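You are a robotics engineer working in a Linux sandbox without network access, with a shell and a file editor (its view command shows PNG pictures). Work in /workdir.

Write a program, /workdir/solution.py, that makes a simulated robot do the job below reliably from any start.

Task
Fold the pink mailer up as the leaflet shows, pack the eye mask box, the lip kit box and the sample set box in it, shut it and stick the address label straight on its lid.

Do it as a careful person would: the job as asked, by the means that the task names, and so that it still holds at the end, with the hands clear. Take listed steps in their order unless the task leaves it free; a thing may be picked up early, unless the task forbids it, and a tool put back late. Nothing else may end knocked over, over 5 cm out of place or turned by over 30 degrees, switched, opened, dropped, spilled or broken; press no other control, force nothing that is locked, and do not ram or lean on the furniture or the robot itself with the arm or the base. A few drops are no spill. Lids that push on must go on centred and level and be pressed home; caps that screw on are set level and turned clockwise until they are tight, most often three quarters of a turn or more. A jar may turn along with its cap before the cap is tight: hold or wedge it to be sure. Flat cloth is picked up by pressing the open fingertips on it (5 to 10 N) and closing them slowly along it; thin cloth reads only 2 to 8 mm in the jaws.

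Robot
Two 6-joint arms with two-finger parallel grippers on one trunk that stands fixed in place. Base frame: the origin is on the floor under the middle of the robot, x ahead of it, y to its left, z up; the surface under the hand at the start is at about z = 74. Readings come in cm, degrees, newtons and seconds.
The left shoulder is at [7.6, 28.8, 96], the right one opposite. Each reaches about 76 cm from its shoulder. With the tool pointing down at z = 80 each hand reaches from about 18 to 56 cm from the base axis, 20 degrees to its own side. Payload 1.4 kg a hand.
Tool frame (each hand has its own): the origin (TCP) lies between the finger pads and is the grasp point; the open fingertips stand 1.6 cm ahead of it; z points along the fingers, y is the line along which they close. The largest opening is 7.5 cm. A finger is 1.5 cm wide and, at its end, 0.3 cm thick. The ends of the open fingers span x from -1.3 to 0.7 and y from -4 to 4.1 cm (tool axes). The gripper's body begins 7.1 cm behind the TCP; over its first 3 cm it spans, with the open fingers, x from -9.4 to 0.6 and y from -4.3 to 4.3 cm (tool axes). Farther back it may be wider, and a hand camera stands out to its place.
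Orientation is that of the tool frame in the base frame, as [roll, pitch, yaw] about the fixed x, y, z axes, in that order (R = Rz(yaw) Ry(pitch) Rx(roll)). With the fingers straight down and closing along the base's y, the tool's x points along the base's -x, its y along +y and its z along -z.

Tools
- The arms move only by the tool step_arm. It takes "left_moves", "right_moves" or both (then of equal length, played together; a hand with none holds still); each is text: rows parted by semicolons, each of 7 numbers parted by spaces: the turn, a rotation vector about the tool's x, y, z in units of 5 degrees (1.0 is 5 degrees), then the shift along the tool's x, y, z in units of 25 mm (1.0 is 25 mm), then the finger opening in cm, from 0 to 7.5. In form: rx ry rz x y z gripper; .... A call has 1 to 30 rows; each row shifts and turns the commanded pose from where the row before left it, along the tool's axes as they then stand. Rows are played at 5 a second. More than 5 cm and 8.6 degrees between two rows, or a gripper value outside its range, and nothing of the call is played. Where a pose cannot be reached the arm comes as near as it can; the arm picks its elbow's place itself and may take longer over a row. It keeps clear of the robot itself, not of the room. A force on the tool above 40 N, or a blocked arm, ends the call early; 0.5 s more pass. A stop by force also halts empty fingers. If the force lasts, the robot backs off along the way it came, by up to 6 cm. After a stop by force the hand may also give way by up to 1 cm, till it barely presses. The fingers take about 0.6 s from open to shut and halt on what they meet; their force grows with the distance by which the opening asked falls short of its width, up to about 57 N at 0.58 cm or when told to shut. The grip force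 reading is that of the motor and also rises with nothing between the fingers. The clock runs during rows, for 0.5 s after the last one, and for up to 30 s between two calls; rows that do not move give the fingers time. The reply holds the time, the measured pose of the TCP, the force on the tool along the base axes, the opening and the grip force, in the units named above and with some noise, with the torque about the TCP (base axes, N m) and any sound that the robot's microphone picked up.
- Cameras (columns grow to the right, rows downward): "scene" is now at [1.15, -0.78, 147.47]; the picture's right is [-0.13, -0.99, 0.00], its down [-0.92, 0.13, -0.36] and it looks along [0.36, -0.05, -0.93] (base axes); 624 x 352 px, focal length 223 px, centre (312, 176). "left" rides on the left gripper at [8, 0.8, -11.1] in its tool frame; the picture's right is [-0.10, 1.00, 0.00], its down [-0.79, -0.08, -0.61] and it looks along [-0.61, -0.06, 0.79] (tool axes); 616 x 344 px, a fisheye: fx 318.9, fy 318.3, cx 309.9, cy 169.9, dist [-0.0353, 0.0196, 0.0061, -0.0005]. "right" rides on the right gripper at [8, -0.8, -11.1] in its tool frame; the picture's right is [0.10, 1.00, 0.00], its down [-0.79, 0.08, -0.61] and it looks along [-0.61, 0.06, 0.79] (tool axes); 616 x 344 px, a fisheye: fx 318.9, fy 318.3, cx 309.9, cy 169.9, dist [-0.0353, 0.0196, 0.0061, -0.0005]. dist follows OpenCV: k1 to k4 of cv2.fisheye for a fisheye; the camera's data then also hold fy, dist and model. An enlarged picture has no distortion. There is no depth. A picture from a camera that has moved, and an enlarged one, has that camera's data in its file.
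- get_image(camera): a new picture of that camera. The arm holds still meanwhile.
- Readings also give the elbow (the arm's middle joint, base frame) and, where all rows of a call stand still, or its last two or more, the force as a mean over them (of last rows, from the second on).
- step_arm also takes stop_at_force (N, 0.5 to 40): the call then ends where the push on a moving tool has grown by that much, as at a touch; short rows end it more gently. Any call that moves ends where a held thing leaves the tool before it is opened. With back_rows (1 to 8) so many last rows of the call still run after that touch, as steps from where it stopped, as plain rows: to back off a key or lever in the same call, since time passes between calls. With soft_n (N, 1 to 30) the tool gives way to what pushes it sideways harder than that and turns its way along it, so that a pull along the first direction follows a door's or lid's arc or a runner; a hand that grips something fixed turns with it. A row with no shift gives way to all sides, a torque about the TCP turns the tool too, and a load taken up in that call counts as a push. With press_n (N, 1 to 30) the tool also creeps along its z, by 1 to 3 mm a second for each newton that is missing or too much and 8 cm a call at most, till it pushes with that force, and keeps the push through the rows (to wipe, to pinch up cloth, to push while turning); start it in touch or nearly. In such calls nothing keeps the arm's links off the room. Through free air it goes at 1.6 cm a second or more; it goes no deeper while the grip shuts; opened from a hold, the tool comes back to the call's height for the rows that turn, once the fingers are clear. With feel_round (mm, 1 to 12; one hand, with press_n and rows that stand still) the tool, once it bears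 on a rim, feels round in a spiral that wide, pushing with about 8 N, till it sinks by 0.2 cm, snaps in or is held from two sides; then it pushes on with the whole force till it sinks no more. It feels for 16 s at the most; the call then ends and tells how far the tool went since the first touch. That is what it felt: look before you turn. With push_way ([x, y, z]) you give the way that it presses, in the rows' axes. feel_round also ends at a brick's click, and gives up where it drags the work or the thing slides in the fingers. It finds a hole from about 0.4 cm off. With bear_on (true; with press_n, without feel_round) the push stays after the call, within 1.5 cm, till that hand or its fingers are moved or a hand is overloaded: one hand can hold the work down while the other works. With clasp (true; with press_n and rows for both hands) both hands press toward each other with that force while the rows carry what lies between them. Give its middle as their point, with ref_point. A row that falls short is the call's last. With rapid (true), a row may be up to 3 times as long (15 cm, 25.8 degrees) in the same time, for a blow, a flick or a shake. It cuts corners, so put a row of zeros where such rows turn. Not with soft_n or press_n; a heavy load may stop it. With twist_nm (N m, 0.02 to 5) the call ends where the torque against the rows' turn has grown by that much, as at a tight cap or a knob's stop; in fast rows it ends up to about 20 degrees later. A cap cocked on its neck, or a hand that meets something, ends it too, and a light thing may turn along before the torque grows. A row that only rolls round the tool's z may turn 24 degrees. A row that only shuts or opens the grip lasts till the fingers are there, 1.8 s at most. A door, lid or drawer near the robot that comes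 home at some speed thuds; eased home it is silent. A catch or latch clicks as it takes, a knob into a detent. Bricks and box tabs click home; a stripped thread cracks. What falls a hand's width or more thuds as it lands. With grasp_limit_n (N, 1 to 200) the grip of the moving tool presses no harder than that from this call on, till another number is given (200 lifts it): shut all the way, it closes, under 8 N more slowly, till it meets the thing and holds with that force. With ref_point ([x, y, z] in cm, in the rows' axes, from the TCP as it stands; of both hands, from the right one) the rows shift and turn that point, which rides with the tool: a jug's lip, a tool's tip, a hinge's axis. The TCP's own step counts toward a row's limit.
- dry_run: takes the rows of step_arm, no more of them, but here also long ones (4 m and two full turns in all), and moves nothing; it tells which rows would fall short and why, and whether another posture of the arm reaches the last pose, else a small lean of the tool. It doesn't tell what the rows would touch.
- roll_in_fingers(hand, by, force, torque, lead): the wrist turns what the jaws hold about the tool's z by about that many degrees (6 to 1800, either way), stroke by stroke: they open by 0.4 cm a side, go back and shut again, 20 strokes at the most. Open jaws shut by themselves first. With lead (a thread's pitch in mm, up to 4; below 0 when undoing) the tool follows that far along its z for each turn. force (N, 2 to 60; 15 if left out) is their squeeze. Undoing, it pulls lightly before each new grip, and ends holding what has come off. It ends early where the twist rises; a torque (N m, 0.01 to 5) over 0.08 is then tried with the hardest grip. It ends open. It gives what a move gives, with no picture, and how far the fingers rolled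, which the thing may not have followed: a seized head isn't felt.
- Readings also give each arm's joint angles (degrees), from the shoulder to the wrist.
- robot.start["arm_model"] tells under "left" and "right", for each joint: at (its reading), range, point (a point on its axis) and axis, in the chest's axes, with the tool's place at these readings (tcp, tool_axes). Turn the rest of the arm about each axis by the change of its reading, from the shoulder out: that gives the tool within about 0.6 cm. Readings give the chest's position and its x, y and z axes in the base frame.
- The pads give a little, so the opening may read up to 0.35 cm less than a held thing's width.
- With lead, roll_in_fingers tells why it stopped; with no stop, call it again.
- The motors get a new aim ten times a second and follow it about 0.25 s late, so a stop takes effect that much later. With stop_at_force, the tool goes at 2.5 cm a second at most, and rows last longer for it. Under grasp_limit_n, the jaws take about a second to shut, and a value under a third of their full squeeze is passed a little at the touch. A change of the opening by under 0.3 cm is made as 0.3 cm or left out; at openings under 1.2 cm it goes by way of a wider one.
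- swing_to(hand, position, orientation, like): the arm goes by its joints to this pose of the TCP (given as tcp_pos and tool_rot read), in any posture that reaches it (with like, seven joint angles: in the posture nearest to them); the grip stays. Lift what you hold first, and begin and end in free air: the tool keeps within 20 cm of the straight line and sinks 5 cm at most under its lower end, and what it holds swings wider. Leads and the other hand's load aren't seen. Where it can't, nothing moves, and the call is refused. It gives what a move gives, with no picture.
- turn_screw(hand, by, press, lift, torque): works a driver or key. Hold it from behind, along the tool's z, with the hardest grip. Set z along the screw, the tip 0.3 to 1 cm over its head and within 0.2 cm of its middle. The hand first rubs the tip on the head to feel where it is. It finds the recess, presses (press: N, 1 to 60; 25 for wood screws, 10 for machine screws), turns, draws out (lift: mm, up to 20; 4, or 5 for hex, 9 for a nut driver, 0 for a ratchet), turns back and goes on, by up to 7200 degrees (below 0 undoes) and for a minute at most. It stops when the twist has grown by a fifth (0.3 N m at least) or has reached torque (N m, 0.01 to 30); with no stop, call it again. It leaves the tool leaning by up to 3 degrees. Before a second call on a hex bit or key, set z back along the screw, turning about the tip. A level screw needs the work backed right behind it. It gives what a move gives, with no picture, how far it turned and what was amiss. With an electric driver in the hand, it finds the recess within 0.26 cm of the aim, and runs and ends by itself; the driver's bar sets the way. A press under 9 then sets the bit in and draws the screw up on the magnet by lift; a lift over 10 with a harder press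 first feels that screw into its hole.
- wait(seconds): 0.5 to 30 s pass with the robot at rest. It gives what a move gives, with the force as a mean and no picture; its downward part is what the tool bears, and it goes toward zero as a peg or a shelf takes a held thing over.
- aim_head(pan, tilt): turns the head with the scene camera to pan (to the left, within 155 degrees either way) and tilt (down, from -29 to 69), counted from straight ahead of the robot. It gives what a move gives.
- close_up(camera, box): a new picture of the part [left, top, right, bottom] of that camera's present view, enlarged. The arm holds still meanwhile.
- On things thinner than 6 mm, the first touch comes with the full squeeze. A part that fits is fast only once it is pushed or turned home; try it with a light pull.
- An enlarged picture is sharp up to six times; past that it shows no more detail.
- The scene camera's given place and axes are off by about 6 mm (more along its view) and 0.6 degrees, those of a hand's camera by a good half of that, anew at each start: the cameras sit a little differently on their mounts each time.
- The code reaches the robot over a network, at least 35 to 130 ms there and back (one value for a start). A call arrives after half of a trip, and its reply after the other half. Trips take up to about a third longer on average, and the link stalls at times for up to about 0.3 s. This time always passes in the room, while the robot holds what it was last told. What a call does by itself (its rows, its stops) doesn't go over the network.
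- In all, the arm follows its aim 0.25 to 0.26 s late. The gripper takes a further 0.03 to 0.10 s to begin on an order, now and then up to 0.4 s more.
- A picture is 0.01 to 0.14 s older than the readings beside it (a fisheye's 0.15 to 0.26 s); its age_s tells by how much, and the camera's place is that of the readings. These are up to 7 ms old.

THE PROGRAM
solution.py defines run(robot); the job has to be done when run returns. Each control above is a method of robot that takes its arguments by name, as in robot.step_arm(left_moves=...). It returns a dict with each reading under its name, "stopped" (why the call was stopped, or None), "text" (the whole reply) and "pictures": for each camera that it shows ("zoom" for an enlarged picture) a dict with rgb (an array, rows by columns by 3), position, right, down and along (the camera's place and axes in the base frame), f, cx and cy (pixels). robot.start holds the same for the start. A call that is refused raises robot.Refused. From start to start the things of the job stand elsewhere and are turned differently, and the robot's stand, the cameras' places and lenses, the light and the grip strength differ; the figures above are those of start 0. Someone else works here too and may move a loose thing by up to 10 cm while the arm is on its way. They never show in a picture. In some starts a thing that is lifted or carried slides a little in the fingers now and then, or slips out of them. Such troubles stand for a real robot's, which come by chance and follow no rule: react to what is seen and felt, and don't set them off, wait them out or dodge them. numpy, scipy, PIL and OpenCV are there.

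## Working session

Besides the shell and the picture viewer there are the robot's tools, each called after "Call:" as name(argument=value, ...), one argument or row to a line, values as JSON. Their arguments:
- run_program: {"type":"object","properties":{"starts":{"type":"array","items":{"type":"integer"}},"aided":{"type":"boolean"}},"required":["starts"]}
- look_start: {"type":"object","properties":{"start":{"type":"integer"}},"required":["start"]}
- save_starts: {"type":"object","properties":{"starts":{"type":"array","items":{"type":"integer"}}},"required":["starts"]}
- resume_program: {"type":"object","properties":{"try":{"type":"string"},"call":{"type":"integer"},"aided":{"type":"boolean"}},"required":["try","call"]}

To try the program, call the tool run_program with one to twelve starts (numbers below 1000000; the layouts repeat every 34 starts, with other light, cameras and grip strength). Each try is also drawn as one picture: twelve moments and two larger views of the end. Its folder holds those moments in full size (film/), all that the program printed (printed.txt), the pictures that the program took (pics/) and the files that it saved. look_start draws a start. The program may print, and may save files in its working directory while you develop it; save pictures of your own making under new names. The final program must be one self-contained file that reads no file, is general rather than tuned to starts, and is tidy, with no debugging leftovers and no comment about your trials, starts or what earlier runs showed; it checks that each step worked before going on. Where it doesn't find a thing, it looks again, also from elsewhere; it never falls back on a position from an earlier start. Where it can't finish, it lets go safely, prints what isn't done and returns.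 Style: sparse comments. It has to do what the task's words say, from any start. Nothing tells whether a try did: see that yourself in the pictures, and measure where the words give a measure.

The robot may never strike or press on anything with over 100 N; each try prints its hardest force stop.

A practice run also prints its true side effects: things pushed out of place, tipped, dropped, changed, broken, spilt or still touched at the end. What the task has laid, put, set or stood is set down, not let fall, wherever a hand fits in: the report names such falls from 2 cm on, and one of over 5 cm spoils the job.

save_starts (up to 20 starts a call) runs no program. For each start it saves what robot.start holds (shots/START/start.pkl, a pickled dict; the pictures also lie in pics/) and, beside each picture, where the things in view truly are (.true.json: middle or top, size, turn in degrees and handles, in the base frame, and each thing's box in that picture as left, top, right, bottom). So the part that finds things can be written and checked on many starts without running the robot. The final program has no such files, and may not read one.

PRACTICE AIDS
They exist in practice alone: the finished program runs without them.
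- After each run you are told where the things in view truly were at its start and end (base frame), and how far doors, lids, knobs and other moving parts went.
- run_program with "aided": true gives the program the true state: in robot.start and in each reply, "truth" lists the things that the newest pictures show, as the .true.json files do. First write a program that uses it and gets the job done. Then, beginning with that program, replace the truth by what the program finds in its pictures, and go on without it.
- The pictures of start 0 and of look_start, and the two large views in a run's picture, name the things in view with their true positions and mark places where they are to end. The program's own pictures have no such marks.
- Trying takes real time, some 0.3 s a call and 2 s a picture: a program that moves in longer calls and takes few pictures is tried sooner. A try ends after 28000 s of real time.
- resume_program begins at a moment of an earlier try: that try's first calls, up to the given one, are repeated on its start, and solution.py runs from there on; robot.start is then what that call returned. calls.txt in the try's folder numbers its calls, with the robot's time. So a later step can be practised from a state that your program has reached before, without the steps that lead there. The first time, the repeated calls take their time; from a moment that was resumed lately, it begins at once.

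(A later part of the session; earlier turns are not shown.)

```bash
cd /workdir && cat src/e_gcartons.py src/e_hlabel.py src/f_job.py src/g_pack.py dev/dbg.py
```

```text
class Carton(namedtuple("Carton", "name centre yaw")):
    """One of the boxes to pack; its yaw is that of its long side."""
    # size; colour as log red and log blue over green, beyond the table's; tolerance; least brightness
    KINDS = {"eye mask box": (V(9.2, 5.2, 1.6), V(-0.42, 0.01), V(0.25, 0.25), -0.9),
             "lip kit box": (V(8.2, 4.2, 1.7), V(0.9, 0.05), V(0.43, 0.3), -1.6),
             "sample set box": (V(7.0, 4.6, 1.7), V(0.065, -0.125), V(0.08, 0.07), -0.3)}

    @property
    def size(self):
        return self.KINDS[self.name][0]

    @property
    def block(self):
        return Block(self.centre, rz(self.yaw), self.size / 2)

    def points(self, shares):
        return self.centre + (np.asarray(shares) * self.size / 2) @ rz(self.yaw).T

    def rim(self):
        return self.points([(a, b, 0) for a in np.linspace(-1, 1, 7) for b in np.linspace(-1, 1, 5)])


def find_carton(view, name, base=TABLE, near=None, reach=14.0):
    """The carton standing at the level base and how well (up to 1) it matches the picture."""
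    size, colour, tolerance, darkest = Carton.KINDS[name]
    top = base + size[2]
    ranges = ((12, 76), (-64, 26)) if near is None else [(c - reach - 7, c + reach + 7) for c in near[:2]]
    plan = Plan(view, top, *ranges, 0.4)
    red, blue, light = table_colour(view)
    off = np.hypot((plan.red - red - colour[0]) / tolerance[0], (plan.blue - blue - colour[1]) / tolerance[1])
    like = np.clip(3 * (1 - off), -1, 1)
    like[plan.light - light < darkest] = -1
    like[~plan.seen | ((plan.light - light < -0.6) & (like < 0))] = 0
    like = like.astype(np.float32)
    grid = np.stack(np.meshgrid(*[np.arange(-7.2, 7.3, 0.4)] * 2), -1)
    best = (-np.inf,)
    for yaw in range(0, 180, 9):
        beyond = (np.abs(grid @ rz(yaw)[:2, :2]) - size[:2] / 2).max(-1)
        shape = (beyond < 0) / (beyond < 0).sum() - 0.5 * (np.abs(beyond - 1.6) < 0.5) / (np.abs(beyond - 1.6) < 0.5).sum()
        _, score, _, cell = cv2.minMaxLoc(cv2.matchTemplate(like, shape.astype(np.float32), cv2.TM_CCORR))
        best = max(best, (score, *(plan.xy(cell) + 7.2), yaw))
    close = np.linalg.norm(plan.points[..., :2] - best[1:3], axis=-1) < 8
    points, like = plan.points[close], like[close]
    # The sides show too: a ray meets the carton if it does so at any depth.
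    depths = points + (points - view.eye) * np.linspace(0, size[2], 4)[:, None, None] / (view.eye[2] - top)

    def outside(x):
        return (np.abs((depths[..., :2] - x[:2]) @ rz(10 * x[2])[:2, :2]) - size[:2] / 2).max(-1)

    start = V(*best[1:3], best[3] / 10)
    x = minimize(lambda x: like @ np.tanh(outside(x).min(0) / 0.35), start, method="Nelder-Mead",
                 options=dict(initial_simplex=start + np.r_[[np.zeros(3)], 0.6 * np.eye(3)], xatol=0.02, fatol=0.1)).x
    inside, around = like[outside(x)[0] < -0.2] > 0, like[np.abs(outside(x).min(0) - 1) < 0.5] > 0
    share = inside.sum() / max(len(inside), 1) - around.sum() / max(len(around), 1)
    return Carton(name, V(*x[:2], base + size[2] / 2), 10 * x[2]), share


class Label(namedtuple("Label", "centre R")):
    """The address label; its own y runs from the end that overhangs the feeder to the other."""
    HALF = V(3.5, 4.75)
    HEIGHT = 7.5

    def __call__(self, x, y, z=0.0):
        return self.centre + self.R @ V(x, y, z)

    def raised(self, angle, y):
        """With its near end turned up about the line across it at y."""
        R = self.R @ rx(-angle)
        return Label(self(0, y) - R @ V(0, y, 0), R)

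    @property
    def feeder(self):
        return Block(self(0, 3.55, -self.HEIGHT / 2), self.R, V(6, 5.9, self.HEIGHT / 2))


def find_label(view):
    """Coarse pose of the white label on its dark feeder, and how well (up to 1) it matches."""
    plan = Plan(view, TABLE + Label.HEIGHT, (2, 72), (12, 78), 0.4)
    light = table_colour(view)[2]
    bright = cv2.morphologyEx(plan.light, cv2.MORPH_CLOSE, np.ones((3, 3), np.uint8))
    seen = plan.seen & ~view.hidden(plan.points)
    white = np.clip((bright - cv2.medianBlur(np.uint8(40 * bright), 51) / 40) / 0.15, 0.5, 1) * (seen & (bright > light - 0.3))
    white, dark = np.float32(white), np.float32(seen & (plan.light < light - 0.5))
    grid = np.stack(np.meshgrid(*[np.arange(-11.2, 11.3, 0.4)] * 2), -1)
    best = (-np.inf,)
    for yaw in range(-180, 180, 5):
        own = grid @ rz(yaw)[:2, :2]
        beyond = (np.abs(own) - Label.HALF).max(-1)
        parts = ((white, beyond < -0.3), (dark, (beyond > 0.4) & (np.abs(own - (0, 3.55)).max(-1) < 5.6)),
                 (seen - dark, (np.abs(own[..., 0]) > 6.6) & (np.abs(own[..., 0]) < 8) & (np.abs(own[..., 1] - 3.5) < 5)))
        shares = [cv2.matchTemplate(image, (shape / shape.sum()).astype(np.float32), cv2.TM_CCORR) for image, shape in parts]
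        _, score, _, cell = cv2.minMaxLoc(shares[0] * shares[1] * np.minimum(0.6 + shares[2], 1))
        best = max(best, (score, *(plan.xy(cell) + 11.2), yaw))
    return Label(V(*best[1:3], TABLE + Label.HEIGHT), rz(best[3])), best[0]


def fit_label(view, start, rise=0.05, reaches=(1.5, 1.0, 0.6, 0.3)):
    """Fit the label, within its plane, to its white outline: the label and the share of the outline found."""
    t = np.linspace(-0.9, 0.9, 16)
    own = np.vstack([np.c_[t, 0 * t + k, 0 * t, 0 * t + k] for k in (-1, 1)]
                    + [np.c_[0 * t + k, t, 0 * t + k, 0 * t] for k in (-1, 1)])
    rim, outward = np.c_[own[:, :2] * Label.HALF, 0 * own[:, 0]], np.c_[own[:, 2:], 0 * own[:, 0]]
    white = np.log(view.rgb.min(-1))
    label, x, info = start, np.zeros(4), np.diag(V(2, 2, rise, 8) ** -2.0)
    for reach in reaches:
        steps = np.arange(-reach - 0.3, reach + 0.31, 0.05)
        points = label.centre + (rim[:, None] + steps[:, None] * outward[:, None]) @ label.R.T
        line = view.sample(white, view.px(points))
        inside, outside, slope = line[:, :-12], line[:, 12:], line[:, 4:-8] - line[:, 8:-4]
        edge = (inside > np.percentile(line[:, :4], 70) - 0.3) & (inside - outside > 0.12)
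        score = np.where(edge, slope, 0) * np.exp(-0.5 * (steps[6:-6] / reach) ** 2)
        found = (score.max(1) > 0.04) & view.sees(points[:, -1])
        if found.sum() < 8:
            return start, 0.0
        offset = steps[6:-6][score.argmax(1)][found]
        sight = rim + (label.centre - view.eye) @ label.R
        J = np.c_[outward[:, :2], -(outward * sight).sum(1) / sight[:, 2], np.radians(np.cross(rim, outward)[:, 2])][found]
        step = np.zeros(4)
        for _ in range(6):
            weight = 100 / (1 + ((offset - J @ step) / (0.4 * reach)) ** 2) ** 2
            step = np.linalg.solve(J.T @ (J * weight[:, None]) + info, J.T @ (weight * offset) - info @ x)
        x += step
        label = Label(start(*x[:3]), start.R @ rz(x[3]))
    return label, (np.abs(offset - J @ step) < 0.2).mean() * found.mean()


class Job:
    def __init__(self, robot):
        self.rig = Rig(robot)
        self.left, self.right = self.rig.left, self.rig.right
        self.m = None

    def park_pose(self, arm):
        return at(V(24, 42 * arm.side, 98), ori(20 * arm.side), 7.5).freely()

    def park(self, *arms):
        self.rig.move({arm: [self.park_pose(arm)] for arm in arms})

    def survey(self):
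        """Find the blank and calibrate both arms and all cameras against it."""
        rig = self.rig
        self.park(self.left, self.right)
        rig.call("aim_head", pan=0, tilt=62)
        whole = rig.scene_view()
        m, score = find_blank(whole)
        if score < 0.6:
            raise Failed("the flat mailer was not found")
        m = fit_mailer([whole], m).mailer
        views = [whole, rig.scene_view(m(0, 7), 42)]
        priors = {None: (np.zeros(6), np.diag(rig.HEAD_SPREAD ** -2.0))}
        for arm in (self.right, self.left):
            own = []
            for heading, tilt, roll, height in ((15, 10, 0, 15), (75, 12, 0, 10), (45, 30, 55, 9)):
                R = ori(-arm.side * heading, tilt, -arm.side * roll)
                sight = R @ unit(V(-7.4, 0, 12.7))
                spots = sorted((m(u, v) for u, v in ((0, 0), (0, 6), (0, 12), (0, 18), (10, 0), (-10, 0))),
                               key=lambda p: np.linalg.norm(p[:2] - (45, 0)))
                poses = [at(p + sight * height / sight[2], R, 7.5) for p in spots]
                pose = next((p for p in poses if (p.p - 18 * R[:, 2])[0] > 21 and arm.reaches([p])), None)
                if pose:
                    rig.go(arm, pose, pose)
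                    own.append(rig.hand_view(arm))
            self.park(arm)
            priors[arm] = calibrate_camera(arm, own)
            views += own
        fit = fit_mailer(views, m, priors=priors)
        if fit.share < 0.4:
            raise Failed("the cameras do not agree on the mailer's place")
        self.m = fit.mailer

def locate_carton(job, name):
    """Look for a carton with the head camera, then from closer by."""
    rig, m = job.rig, job.m
    job.park(job.right)
    spots = [(V(x, y, TABLE), 30) for x, y in ((43, -30), (45, -5))]
    for centre, half in [(V(44, -27, TABLE), 48), *spots]:
        carton, share = find_carton(rig.scene_view(centre, half), name)
        if share > 0.7:
            return carton
    for x, y in ((34, -32), (50, -30), (45, -12)):
        pose = at(V(x, y, TABLE + 28), ori(bearing((x - 6, y + 30)), 20), 7.5)
        rig.go(job.right, pose.freely(), pose)
        carton, share = find_carton(rig.hand_view(job.right), name)
        if share > 0.7:
            return carton
    raise Failed(f"the {name} was not found")


def carton_way(job, carton, goal, vias=(), cant=np.eye(3)):
    """Poses from the grasp of a carton over the via points to its goal, or None where the arm cannot do it."""
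    arm, opening = job.right, min(carton.size[1] + 2.2, 7.5)
    blocks = job.m.blocks("lid", "tuck", "wingR", "outerR", "front")
    start, end = (c.points((0, 0, -1)) + 0.35 * Z for c in (carton, goal))
    stops = [start + 2.8 * Z, *(vias or [end + 2.8 * Z])]
    best = (0.0, None)
    for lean in (15, 25, 5, 35, -8):
        for heading in carton.yaw + V(0, 180):
            if not arm.reaches([at(start, ori(heading, lean))]):
                continue
            for change in wrap(goal.yaw - heading, 180) + V(0, 180, -180):
                way = [at(start, ori(heading, lean), opening)]
                way += [at(stops[0] + t * (stops[1] - stops[0]), ori(heading + t * change, lean), 0) for t in np.linspace(0, 1, 6)]
                way += [at(p, cant @ way[-1].R, 0) for p in (*stops[2:], end)]
                room, joints = arm.rate(way)
                room = min(room, 2.5, *[arm.clearance(q, blocks) + 1 for q in joints]) - abs(change) / 600
                best = max(best, (room, way), key=lambda option: option[0])
        if best[0] > 2:
            break
    return best[1]


def rake_carton(job, carton):
    """Pull a carton that lies too far out nearer, with the fingertips behind it."""
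    arm = job.right
    out = unit(np.r_[(carton.centre - arm.points[0])[:2], 0])
    behind = carton.points((0, 0, -1)) + (((carton.rim() - carton.centre) @ out).max() + 2.3) * out + 0.4 * Z
    pose = at(behind, ori(bearing(out), 38), 3.5)
    job.rig.go(arm, pose.moved(7 * Z).freely(), pose, pose.moved(-9 * out), pose.moved(-8 * out + 6 * Z), speed=1.5)


def move_carton(job, carton, goal, *route):
    """Set a carton down at its goal; False if it has to be looked for again."""
    rig, arm = job.rig, job.right
    for _ in range(3):
        way = carton_way(job, carton, goal, *route)
        if not way:
            rake_carton(job, carton)
            return False
        over = way[0].back(4.5).moved(1.5 * Z)
        rig.go(arm, over.moved(5 * Z).freely(), over, over)
        seen, share = find_carton(rig.hand_view(arm), carton.name, carton.centre[2] - carton.size[2] / 2, carton.centre)
        print("   carton", carton, seen, share)  #D
        if share < 0.6:
            return False
        moved = np.linalg.norm(seen.centre - carton.centre) > 1.5 or abs(wrap(seen.yaw - carton.yaw, 180)) > 12
        carton = seen
        if not moved:
            break
    way = carton_way(job, carton, goal, *route)
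    if moved or not way:
        return False

    def held():
        print("   held", arm.opening, carton.size[1], rig.reply["right_gripper_force"])  #D
        return abs(arm.opening - carton.size[1] + 0.1) < 0.6

    rig.go(arm, way[0].moved(3 * Z), way[0], speed=1.5)
    rig.go(arm, *[way[0].opened(0)] * 6, grasp_limit_n=12)
    for part in (way[1:-1], [way[-1].moved(0.5 * Z)]):
        if not held():
            rig.go(arm, *[arm.pose.opened(way[0].grip)] * 2, arm.pose.moved(9 * Z).opened(way[0].grip))
            return False
        rig.go(arm, *part, speed=2)
    arrived = held()
    rest, free = way[-1].moved(-0.15 * Z), carton.size[1] + 1.6
    rig.go(arm, rest, speed=0.4)
    rig.go(arm, *[rest.opened(free)] * 3, way[-2].opened(free), grasp_limit_n=200)
    return arrived


def pack(job):
    """Stack the cartons in the middle of the mailer, the largest first."""
    level = TABLE + CARD
    for name, (size, *_) in Carton.KINDS.items():
        m = job.m
        goal = Carton(name, V(*m(0, 0.3)[:2], level + size[2] / 2 + 0.3), m.yaw)
        vias = [m(23, -2, 3.5), m(18, -1, 9), m(0, -0.2, 9)]
        for _ in range(4):
            carton = locate_carton(job, name)
            if not move_carton(job, carton, goal, vias, turn(6 * m.R[:, 0])):
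                continue
            seen, share = find_carton(job.rig.hand_view(job.right), name, level, goal.centre, 5)
            print("   packed", m.local(seen.centre), seen.yaw, share)  #D
            job.rig.go(job.right, job.right.goal.moved(m(16, -3, 6) - m.t))
            if share > 0.5:
                break
        else:
            raise Failed(f"the {name} could not be packed")
        level += size[2]


import pickle, json, time
np.set_printoptions(suppress=True,linewidth=200,precision=2)
TRUE={"front wall":"front","back wall":"back","lid":"lid","tuck flap":"tuck"}
for s_,k_ in (("left","L"),("right","R")):
    for a_,b_ in (("outer wall","outer"),("wall top","top"),("inner wall","inner"),("front ear","earF"),("back ear","earB"),("lid wing","wing")): TRUE[s_+" "+a_]=b_+k_
def things(r):
    t=r.get("truth") or []
    return t.get("things",[]) if isinstance(t,dict) else t
def truth(r):
    out={}
    for t in things(r):
        if "now" in t and t["name"][12:] in TRUE: out[TRUE[t["name"][12:]]]=t["now"]
        if t["name"]=="pink mailer": out["M"]=(t["centre"],t["yaw"],t["tilt"])
    if "M" in out:
        c,yaw=V(*out["M"][0]),out["M"][1]
        for t in things(r):
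            n=TRUE.get(t["name"][12:],""); w={"B":"back","F":"front"}.get(n[3:4])
            if n[:3]=="ear" and w not in out and out.get(n,0)>80 and "centre" in t:
                p=(V(*t["centre"])-c)@rz(yaw); out[w+"~"]=round(bearing((abs(p[1])-5.9,p[2]))-40.6)
    return out
def draw(view,m,color=(0,255,0),im=None):
    if im is None: im=np.ascontiguousarray(view.pic["rgb"][:,:,::-1]).copy()
    for i,n in enumerate(NAMES):
        poly=np.array(PANELS[n][3]); pts=np.concatenate([np.linspace(a,b,8) for a,b in zip(poly,np.roll(poly,-1,0))])
        P=np.c_[pts,np.full(len(pts),0.15)]@m.Rs[i].T+m.ts[i]
        if ((P-view.eye)@view.axes[2]).min()<0.5: continue
        cv2.polylines(im,[np.round(view.px(P)*8).astype(np.int32)],True,color,1,cv2.LINE_AA,3)
    return im
def sheet(ims,cols,name,size=(624,352)):
    ims=[cv2.resize(i,size,interpolation=cv2.INTER_AREA) for i in ims]; ims+=[ims[0]*0]*(-len(ims)%cols)
    cv2.imwrite(name,np.vstack([np.hstack(ims[i:i+cols]) for i in range(0,len(ims),cols)]))
class Fake:
    def __init__(s,start): s.start=start
def save(job,name):
    r=job.rig
    pickle.dump(dict(head=r.head_error,scene={k:v for k,v in r.scene.items()},m=(job.m.R,job.m.t,job.m.angles),
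        arms={h:{k:v for k,v in a.__dict__.items()} for h,a in r.arms.items()},
        extra={k:v for k,v in job.__dict__.items() if k not in('rig','left','right','m')}),open(name+".pkl","wb"))
    print("SAVED",name,"after call",NCALL[0],"t",r.reply.get("time_s"))
def restore(robot,path):
    d=pickle.load(open(path,"rb")); job=Job.__new__(Job); r=job.rig=Rig.__new__(Rig)
    r.robot=robot; r.head_error=d["head"]; r.scene=d["scene"]; r.reply=robot.start; r.arms={}; r.clicks=0
    for h,s in d["arms"].items():
        a=r.arms[h]=Arm.__new__(Arm); a.push=np.zeros(3); a.adrift=True; a.__dict__.update(s); setattr(r,h,a); setattr(job,h,a)
    job.m=Mailer(*d["m"]); job.__dict__.update(d["extra"]); return job
NCALL=[0]
_call=Rig.call
STD=("time_s","left_","right_","left joints","right joints","chest","head pan")
def _logged(self,name,**a):
    r=_call(self,name,**a); NCALL[0]+=1
    for l in r["text"].split("\n"):
        if l and not l.startswith(STD+("stops so far",)) and name!="get_image" and name!="close_up": print("   NOTE",NCALL[0],l[:300])
    return r
Rig.call=_logged
def tell(job,arm,tag="",finger=0):
    g=arm.goal; off=TIP+finger*g.grip/2*Y
    print(f"{tag} [{NCALL[0]}] {arm.name} tip",job.m.local(arm.tip(finger)),"goal",job.m.local(g.p+g.R@off),"F",arm.force@job.m.R,"open",arm.opening,"grip",job.rig.reply.get(arm.name+"_gripper_force"))
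def see(job,tag="",uvz=(0,5,3),half=32):
    v=job.rig.scene_view(job.m(*uvz),half); t=truth(job.rig.reply)
    print("SEE",NCALL[0],tag,brief(t)); return v
def brief(t): return " ".join(f"{k}={x}" for k,x in sorted(t.items()) if k=="M" or abs(x)>2).replace(", ",",")
def peek(job,arm,tag=""):
    v=job.rig.hand_view(arm); t=truth(job.rig.reply)
    print("PEEK",NCALL[0],tag,brief(t)); return v

def closeup(job,arm,finger,tag=""):
    p,R,g=arm.pose[:3]; c=V(310,140)+V(finger*g/2*21.7,0)
    job.rig.call("close_up",camera=arm.name,box=[int(c[0]-80),int(c[1]-45),int(c[0]+80),int(c[1]+45)]); t=truth(job.rig.reply)
    print("CLOSE",NCALL[0],tag,{k:x for k,x in t.items() if k=="M" or abs(x)>0.8})
def micro(job,arm,finger,tag="",half=28):
    p,R,g=arm.pose[:3]; c=V(310,150)+V(finger*g/2*21.7,0)
    job.rig.call("close_up",camera=arm.name,box=[int(c[0]-half),int(c[1]-half),int(c[0]+half),int(c[1]+half)]); t=truth(job.rig.reply)
    print("MICRO",NCALL[0],tag,{k:x for k,x in t.items() if k=="M" or abs(x)>0.3})
```

```bash
cd /workdir && cat dev/lib.py dev/dry.py dev/env.py dev/layouts.py dev/last.sh; cat dev/e.py
```

```text
def scoop_way(E,d,r,R,f,top,g=3.0):
    """E: point of the edge on the table, d inward"""
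    H=E+r*d+0.15*Z
    def arc(a,rr=r,force=2.5,grip=g):
        c,s=cs(a); out=-c*d+s*Z
        return at(H+rr*out,R,grip,f,-force*out)
    return H,arc
def scoop_tool(d,tilt,f,lean=0):
    c,s=cs(tilt); n=d*c+Z*s
    return turn(n*lean)@tool(d*s-Z*c,-f*n)
def carried(pose,Q,centre,shift=np.zeros(3)):
    return pose._replace(p=centre+shift+Q@(pose.p-centre),R=Q@pose.R)
def refit(job,m,free,tag="",uvz=(0,3,4),half=34,shift=1.0,spin=3.0,lift=0,more=()):
    job.m=m; v=see(job,tag,uvz,half); fit=fit_mailer([v,*more],m,shift,spin,free,lift=lift); job.m=fit.mailer
    print("   FIT",fit.mailer.t,round(fit.mailer.yaw,1),"tilt",round(np.degrees(np.arccos(fit.mailer.R[2,2]))),{k:(round(fit.mailer[k]),float(round(fit.spread[k],1))) for k in free},round(fit.share,2),fit.count)
    cv2.imwrite(f"fit{NCALL[0]:03d}.png",draw(v,fit.mailer)); return fit.mailer
def ear_pose(m,ear,r,lean,grip,finger=0,h=3.0,sense=1):
    """fingers in the ear's plane, tips r from its crease"""
    k=1 if ear[-1]=="R" else -1; w=1 if ear[3]=="B" else -1
    i=NAMES.index(ear); R=m.Rs[i]; c,s=cs(lean)
    return at(m.on(ear,k*(8.98+r),w*(5.9+h)),tool(R@V(-k*c,-w*s,0),k*w*sense*R[:,2]),grip,finger)
def wall_pose(m,th,grip,u=-4.5,r=3.8,lean=30,off=0,finger=0):
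    """fingers along the front wall, tips r from its crease; u<0: left hand"""
    mm=m.bent(front=th); R=mm.Rs[NAMES.index("front")]; c,s=cs(lean); k=-np.sign(u)
    return at(mm.on("front",u,-5.9-r,0.15+off),tool(R@V(k*s,c,0),k*R[:,2]),grip,finger)
def pitched(m,a,**ang):
    """front end raised by a about the back crease"""
    Q=turn(-a*m.R[:,0]); c=m(0,5.9,0); return Mailer(Q@m.R,c+Q@(m.t-c),{**m.angles,**ang})
def between(a,b,t): return Mailer.lying(*(a.t+t*(b.t-a.t))[:2],a.yaw+t*wrap(b.yaw-a.yaw))
def side_tool(m,k,tilt,lean):
    """closing in the u-z plane, pointing inward by tilt and to the lid by lean; +y finger is the inner one for k=1"""
    c,s=cs(tilt); cl,sl=cs(lean)
    return tool(m.R@V(-k*s*cl,sl,-c*cl),m.R@V(-c,0,k*s))
def rolled(m,k,a,shift=np.zeros(3)):
    """floor tilted by a about the crease of side k"""
    Q=turn(k*a*m.R[:,1]); c=m(9.33*k,0,0); return Mailer(Q@m.R,c+shift+Q@(m.t-c),m.angles)
def roll_way(m,k=1,v=-0.5):
    """(u,z of the inner fingertip's pad edge, opening, tilt, lean)"""
    pts=[(19.5,1.2,0,52,10),(18.5,4.5,0,52,12),(16.5,8.0,0,50,15),(13.5,10.2,0,42,18),(10.2,11.0,2,28,22),(7.8,10.8,4,15,25),(5.8,9.6,6,5,25),(4.6,8.0,7,0,25),(4.3,6.4,7,0,25),
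         (4.6,4.8,6.2,0,25),(5.5,3.4,4.6,0,25),(6.8,2.5,3.0,0,25),(7.9,2.2,1.8,0,25)]
    return [at(m(k*u,v,z),side_tool(m,k,t,l),g,k) for u,z,g,t,l in pts]
def fold_ears(job,arm,k,m):
    rig=job.rig; U=k*m.R[:,0]; s="R" if k>0 else "L"
    def back(a): return at(m.bent(**{"earB"+s:a}).on("earB"+s,k*(8.98+3.3),5.9+2.4,-0.35),side_tool(m,k,45,np.interp(a,(0,130),(0,45))),0)
    S=back(-20)
    rig.go(arm,S.moved(6*U+6*Z).freely(),S._replace(p=S.p+4*U),S)
    rig.go(arm,*[back(a) for a in range(0,196,15)],speed=2); see(job,uvz=(4*k,0,3),half=20)
    rig.call("wait",seconds=1)
    rig.go(arm,*[back(a) for a in range(150,59,-15)],back(60).moved(4*U+6*Z))
    def front(a): c,s=cs(a); return at(m(k*(9+3.6*c+0.4*s),-5.9+3.6*s-0.6*c,4.6),side_tool(m,k,35,16),0)
    S=front(-30)
    rig.go(arm,S.moved(8*Z).freely(),S);  see(job,uvz=(4*k,0,3),half=20)
    rig.go(arm,*[front(a) for a in range(-15,181,15)],speed=2); tell(job,arm); see(job,uvz=(4*k,0,3),half=20)
    rig.call("wait",seconds=1)
    rig.go(arm,*[front(a) for a in range(165,59,-15)],front(60).moved(8*U+8*Z))
def carry(job,arm,x,y,yaw,lift=1.5,push=5):
    m=job.m; A=arm.pose.opened(0); m1=Mailer.lying(x,y,yaw,m.angles); A1=carried(A,m1.R@m.R.T,m.t,m1.t-m.t); job.m=m1
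    job.rig.go(arm,A.moved(lift*Z),A1.moved(lift*Z),A1.pushing(-push*Z),speed=2); return m1
def roll_side(job,k):
    rig=job.rig; m=job.m; arm,holder=(job.right,job.left)[::k]; U=k*m.R[:,0]
    def P(u,z,g,t,l): return at(m(k*u,-0.3,z),side_tool(m,k,t,l),g,k)
    A1=holder.goal; S=P(19.5,1.8,0,52,10)
    rig.move({holder:[A1.moved(4*Z)],arm:[S.moved(4.3*U+8*Z).freely()]},speed=1.5)
    rig.go(arm,S.moved(4.3*U+1.5*Z),S)
    rig.move({holder:[A1],arm:[P(18.5,4.5,0,52,12)]},speed=1.0,together=True); see(job)
    way=[P(*p) for p in ((16.5,8.0,0,52,14),(13.5,10.2,1,52,16),(10.2,11.0,4,52,18),(7.8,10.4,6.5,54,20),(6.5,8.8,7,56,20),(6.5,7.2,6.6,58,20))]
    rig.go(arm,*way,P(6.9,6.0,6,60,20).pushing(-5*Z),speed=1.5); tell(job,arm,"press",k); peek(job,arm)
    for p in ((5.6,5.2,6,40,22),(5.0,3.8,5.6,20,24),(5.6,2.4,4.4,5,25),(6.6,1.7,3.2,0,25),(7.9,1.6,1.6,0,25)):
        rig.go(arm,P(*p),speed=1.0,spin=5); tell(job,arm,p,k); peek(job,arm)
    def Q(g,t): return at(m(k*8.95,-0.3,1.5),side_tool(m,k,t,25),g)
    for i in range(2):
        rig.go(arm,*[Q(0,0)]*3,Q(0,-11).pushing(-8*Z),spin=3,grasp_limit_n=200); tell(job,arm,"tilt"); peek(job,arm)
        rig.go(arm,Q(1.5,-11),Q(2.2,-11),Q(2.2,0)); peek(job,arm,"open")
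def lid_pose(m,k,s,depth,lean,grip,off=0.0):
    """fingers in the lid's plane, from its side k, leaning to its crease"""
    R=m.Rs[NAMES.index("lid")]; c,sn=cs(lean)
    return at(m.on("lid",k*(8.18-depth),12.19+s,0.15+off),tool(R@V(-k*c,-sn,0),k*R[:,2]),grip)
def hold_lid(job,k):
    arm=job.right if k>0 else job.left; m=job.m; P=lid_pose(m,k,5.5,2.6,12,5,-0.3)
    job.rig.go(arm,P.back(11).freely(),P,lid_pose(m,k,5.5,2.6,12,2.5))
    job.rig.grip(arm,0); tell(job,arm,"hold lid")
def wing_pinch(m,k,grip): return lid_pose(m,k,5.0,2.5,14,grip,0.35)
def fold_wing(job,k):
    rig=job.rig; arm,other=(job.right,job.left)[::k]; m=job.m; wing="wingR" if k>0 else "wingL"
    P=wing_pinch(m,k,1.8)
    def tip(a,f=1.8,g=7.5):
        mm=m.bent(**{wing:a}); r,s,lean=(np.interp(a,(60,130),x) for x in ((4.5,3.3),(6.5,5.2),(30,14)))
        return at(mm.on(wing,k*(8.18+r),12.19+s,-0.2),lid_pose(m,k,0,0,lean,0).R,g,k,f*mm.Rs[NAMES.index(wing)][:,2])
    if arm.grip==0: rig.grip(arm,4); rig.go(arm,arm.goal.back(10))
    H=other.pose.opened(0)
    rig.move({other:[H.pushing(-8*Z-1.0*m.R[:,1])],arm:[tip(-25,0).back(4).freely(),tip(-25,0)]})
    rig.go(arm,tip(-15,0),*[tip(a) for a in range(0,91,15)],speed=1.2); tell(job,arm,"90",k); peek(job,arm)
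    rig.move({other:[H],arm:[tip(110),tip(130),tip(140,1,5),tip(150,0,2.6),P]},speed=1.5); peek(job,arm)
    rig.grip(arm,0,30); tell(job,arm,"wing"); peek(job,arm,"pinched")
    if arm.opening<0.35: raise Failed("wing")
def vee(m,phi,theta,grip=None,r=3.6,u=-3.0,lean=20):
    """the left hand across the tuck's crease"""
    mm=m.bent(lid=phi,tuck=theta); a,b=mm.on("lid",u,23.64-r,0),mm.on("tuck",u,23.64+r,0)
    y=unit(b-a); z=np.cross(m.R[:,0],y); c,s=cs(lean)
    R=tool(c*z+s*m.R[:,0],-y)
    return at(a,R,np.linalg.norm(b-a) if grip is None else grip,1),b

def fold_tuck(job):
    rig=job.rig; arm=job.left; m=job.m; U=m.R[:,0]; lid=m.Rs[NAMES.index("lid")]; c,s=cs(20)
    R=tool(lid@V(s,-c,0),-lid[:,2])
    def tip(a,f=2.8,g=7.5,r=4.7):
        mm=m.bent(tuck=a); n=mm.Rs[NAMES.index("tuck")][:,2]
        return at(mm.on("tuck",-2,23.64+r,-0.15),turn(U*np.interp(a,(-30,0,90,150),(5-m["lid"],-6-m["lid"],15-m["lid"],0)))@R,g,-1,f*n)
    rig.go(arm,tip(-30,0).back(3).freely(),tip(-30,0))
    rig.go(arm,tip(-10,0),*[tip(a) for a in range(0,91,15)],speed=1.2); tell(job,arm,"90",-1); peek(job,arm)
    P=at(m.on("lid",-2,23.64-4.2,0.5),R,1.8)
    rig.go(arm,*[tip(a) for a in range(105,151,15)],tip(160,1,2.4),P,speed=1.2); peek(job,arm)
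    rig.grip(arm,0,30); tell(job,arm,"tuck"); peek(job,arm,"pinched"); rig.call("wait",seconds=3)
    if arm.opening<0.45: raise Failed("tuck")
    rig.grip(arm,3); rig.go(arm,arm.goal.back(7),arm.goal.back(7).moved(6*Z-8*U)); peek(job,arm,"released")
def label_pose(label,lean,sense,grip,depth=1.2):
    c,s=cs(lean)
    return at(label(0,depth-4.75),tool(label.R@V(s,c,0),sense*label.R[:,2]),grip)
def dlabel(v,l,name):
    im=np.ascontiguousarray(v.pic["rgb"][:,:,::-1]).copy()
    cv2.polylines(im,[np.round(v.px(np.array([l(a*3.5,b*4.75) for a,b in ((1,1),(1,-1),(-1,-1),(-1,1))]))*8).astype(np.int32)],True,(0,255,0),1,cv2.LINE_AA,3); cv2.imwrite(name,im)
def ltruth(job): return [(t["centre"],t["yaw"],t["tilt"],t["size"],t["foot_top_z"]) for t in things(job.rig.reply) if t["name"]=="address label"]
# offline dry run of solution.py's run() with a kinematic fake robot (no pictures)
import sys,pickle,re
src=open('/workdir/solution.py').read(); exec(src)
class Dry:
    Refused=KeyError
    def __init__(s): s.start=pickle.load(open('/workdir/shots/4/start.pkl','rb'))
def _call(self,name,**a):
    NCALL[0]+=1
    for arm in self.arms.values(): arm.q=arm.aim.copy(); arm.opening=arm.grip; arm.read_p,arm.read_R=arm.forward(arm.q)[:2]
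    self.reply=dict(stopped=None,text="",time_s=0,right_gripper_force=0,left_gripper_force=0); return self.reply
Rig.call=_call
_plan=Arm.plan
def plan(self,way,counts):
    out=_plan(self,way,counts)
    q=np.array([o[0] for o in out]); mg=np.minimum(q-self.limits[:,0],self.limits[:,1]-q).min(0)
    rm=[self.room(qq) for qq in q]
    if min(rm)<1.0: print("  WARN call",NCALL[0]+1,self.name,"room",round(min(rm),1),"step",np.argmin(rm),"/",len(rm),"joint margin",mg.round())
    j=JOB[0]
    if j:
        for n,b in (("feeder",[Block(V(41.8,30.7,77.7),rz(-111),V(6,6,3.8))]),("leaflet",[Block(V(62.6,35.7,87.3),ry(36),V(.5,21,16.5))]),*[(n,j.m.blocks(n)) for n in ("lid","tuck","wingL","wingR","front")]):
            c=[self.clearance(qq,b) for qq in q]
            if min(c)<0: i=np.argmin(c); cc,rr=self.hull(q[i]); print("  HIT call",NCALL[0]+1,self.name,n,round(min(c),1),"step",i,"/",len(c),"sphere",np.argmin(b[0].distance(cc)-rr))
    return out
Arm.plan=plan
JOB=[None]; _restore=restore
def restore(*a): JOB[0]=_restore(*a); return JOB[0]
_move=Rig.move
def move(self,ways,speed=3.0,spin=6.5,**o):
    cn={a:a.counts(w,speed,spin) for a,w in ways.items()}
    if o.get("together"): cn=dict.fromkeys(ways,np.max(list(cn.values()),0))
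    pl={a:[s[0] for s in _plan(a,ways[a],cn[a])] if a in ways else [a.aim] for a in (self.left,self.right)}
    l,r=pl[self.left],pl[self.right]
    g=min(self.left.gap(l[min(i,len(l)-1)],self.right,r[min(i,len(r)-1)]) for i in range(max(len(l),len(r))))
    if g<2: print("  GAP call",NCALL[0]+1,round(g,1))
    return _move(self,ways,speed,spin,**o)
Rig.move=move
see=peek=closeup=micro=lambda *a,**k:NCALL.__setitem__(0,NCALL[0]+1)
truth=lambda r:dict(tuck=100)
tell=save=body=lambda *a,**k:None
def refit(job,m,*a,**k): NCALL[0]+=1; job.m=m; return m
_C={"eye mask box":(46,-43.1,-52),"lip kit box":(29.1,-38.5,-45),"sample set box":(51.3,-26.4,76)}
def find_carton(view,name,base=TABLE,near=None,reach=0): return Carton(name,V(*_C[name][:2],base+0.85),_C[name][2]),1.0
Rig.hand_view=Rig.scene_view=lambda *a:NCALL.__setitem__(0,NCALL[0]+1)
_c2=Rig.call
def _c3(self,name,**a):
    r=_c2(self,name,**a)
    for arm in self.arms.values():
        if arm.grip==0: arm.opening=4.65 if 'pack(job)' in src.split('def run(')[1] else 0.6
    return r
Rig.call=_c3
run(Dry()); print("dry ok",NCALL[0])
import glob
for f in sorted(glob.glob('/workdir/src/[a-y]_*.py')): exec(open(f).read())
exec(open('/workdir/dev/dbg.py').read())
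def fresh(s=21): return Job(Fake(pickle.load(open(f'/workdir/shots/{s}/start.pkl','rb'))))
exec(open('/workdir/dev/lib.py').read())
import json,glob
LAY={}
for s in range(34):
    f=glob.glob(f'/workdir/shots/{s}/pics/*scene*.true.json') or glob.glob(f'/workdir/shots/{s}/*scene*.true.json')
    t=json.load(open(f[0])); t=t.get('things',t) if isinstance(t,dict) else t
    LAY[s]={x['name']:x for x in t}
#!/bin/bash
# usage: last.sh cols scale from [to]  -> montage of newest run's pictures from index
cd /workdir; r=${RUN:-$(ls -d runs/* | tail -1)}; f=$(ls $r/pics/*.png | grep -v /000_ | sed -n "${3:-1},${4:-\$}p"); python dev/mont.py m1.png $1 $2 $f; echo $r $(echo $f | wc -w)
def run(robot):
    job=Job(robot); rig=job.rig; T={}
    def note():
        for t in things(rig.reply): T[t["name"]]=t
    job.park_pose=lambda arm: at(V(4,58*arm.side,98),ori(95*arm.side),7.5).freely()
    job.park(job.left,job.right); rig.call("aim_head",pan=0,tilt=62)
    views=[rig.scene_view()]; note()
    for c,h in ((V(40,38,78),42),(V(44,-30,74),46)): views.append(rig.scene_view(c,h)); note()
    if "mailer leaflet" in T: views.append(rig.scene_view(V(*T["mailer leaflet"]["centre"]),26))
    out=dict(pics=[v.pic for v in views],q=[a.q for a in rig.arms.values()],truth=T)
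    try:
        job.survey(); out.update(m=(job.m.t,job.m.yaw),head=rig.head_error,err=[a.error for a in rig.arms.values()])
        print(job.m.t-T["pink mailer"]["centre"],round(wrap(job.m.yaw-T["pink mailer"]["yaw"]),1))
    except Failed as e: print(e)
    pickle.dump(out,open("survey.pkl","wb")); save(job,"cal")
```

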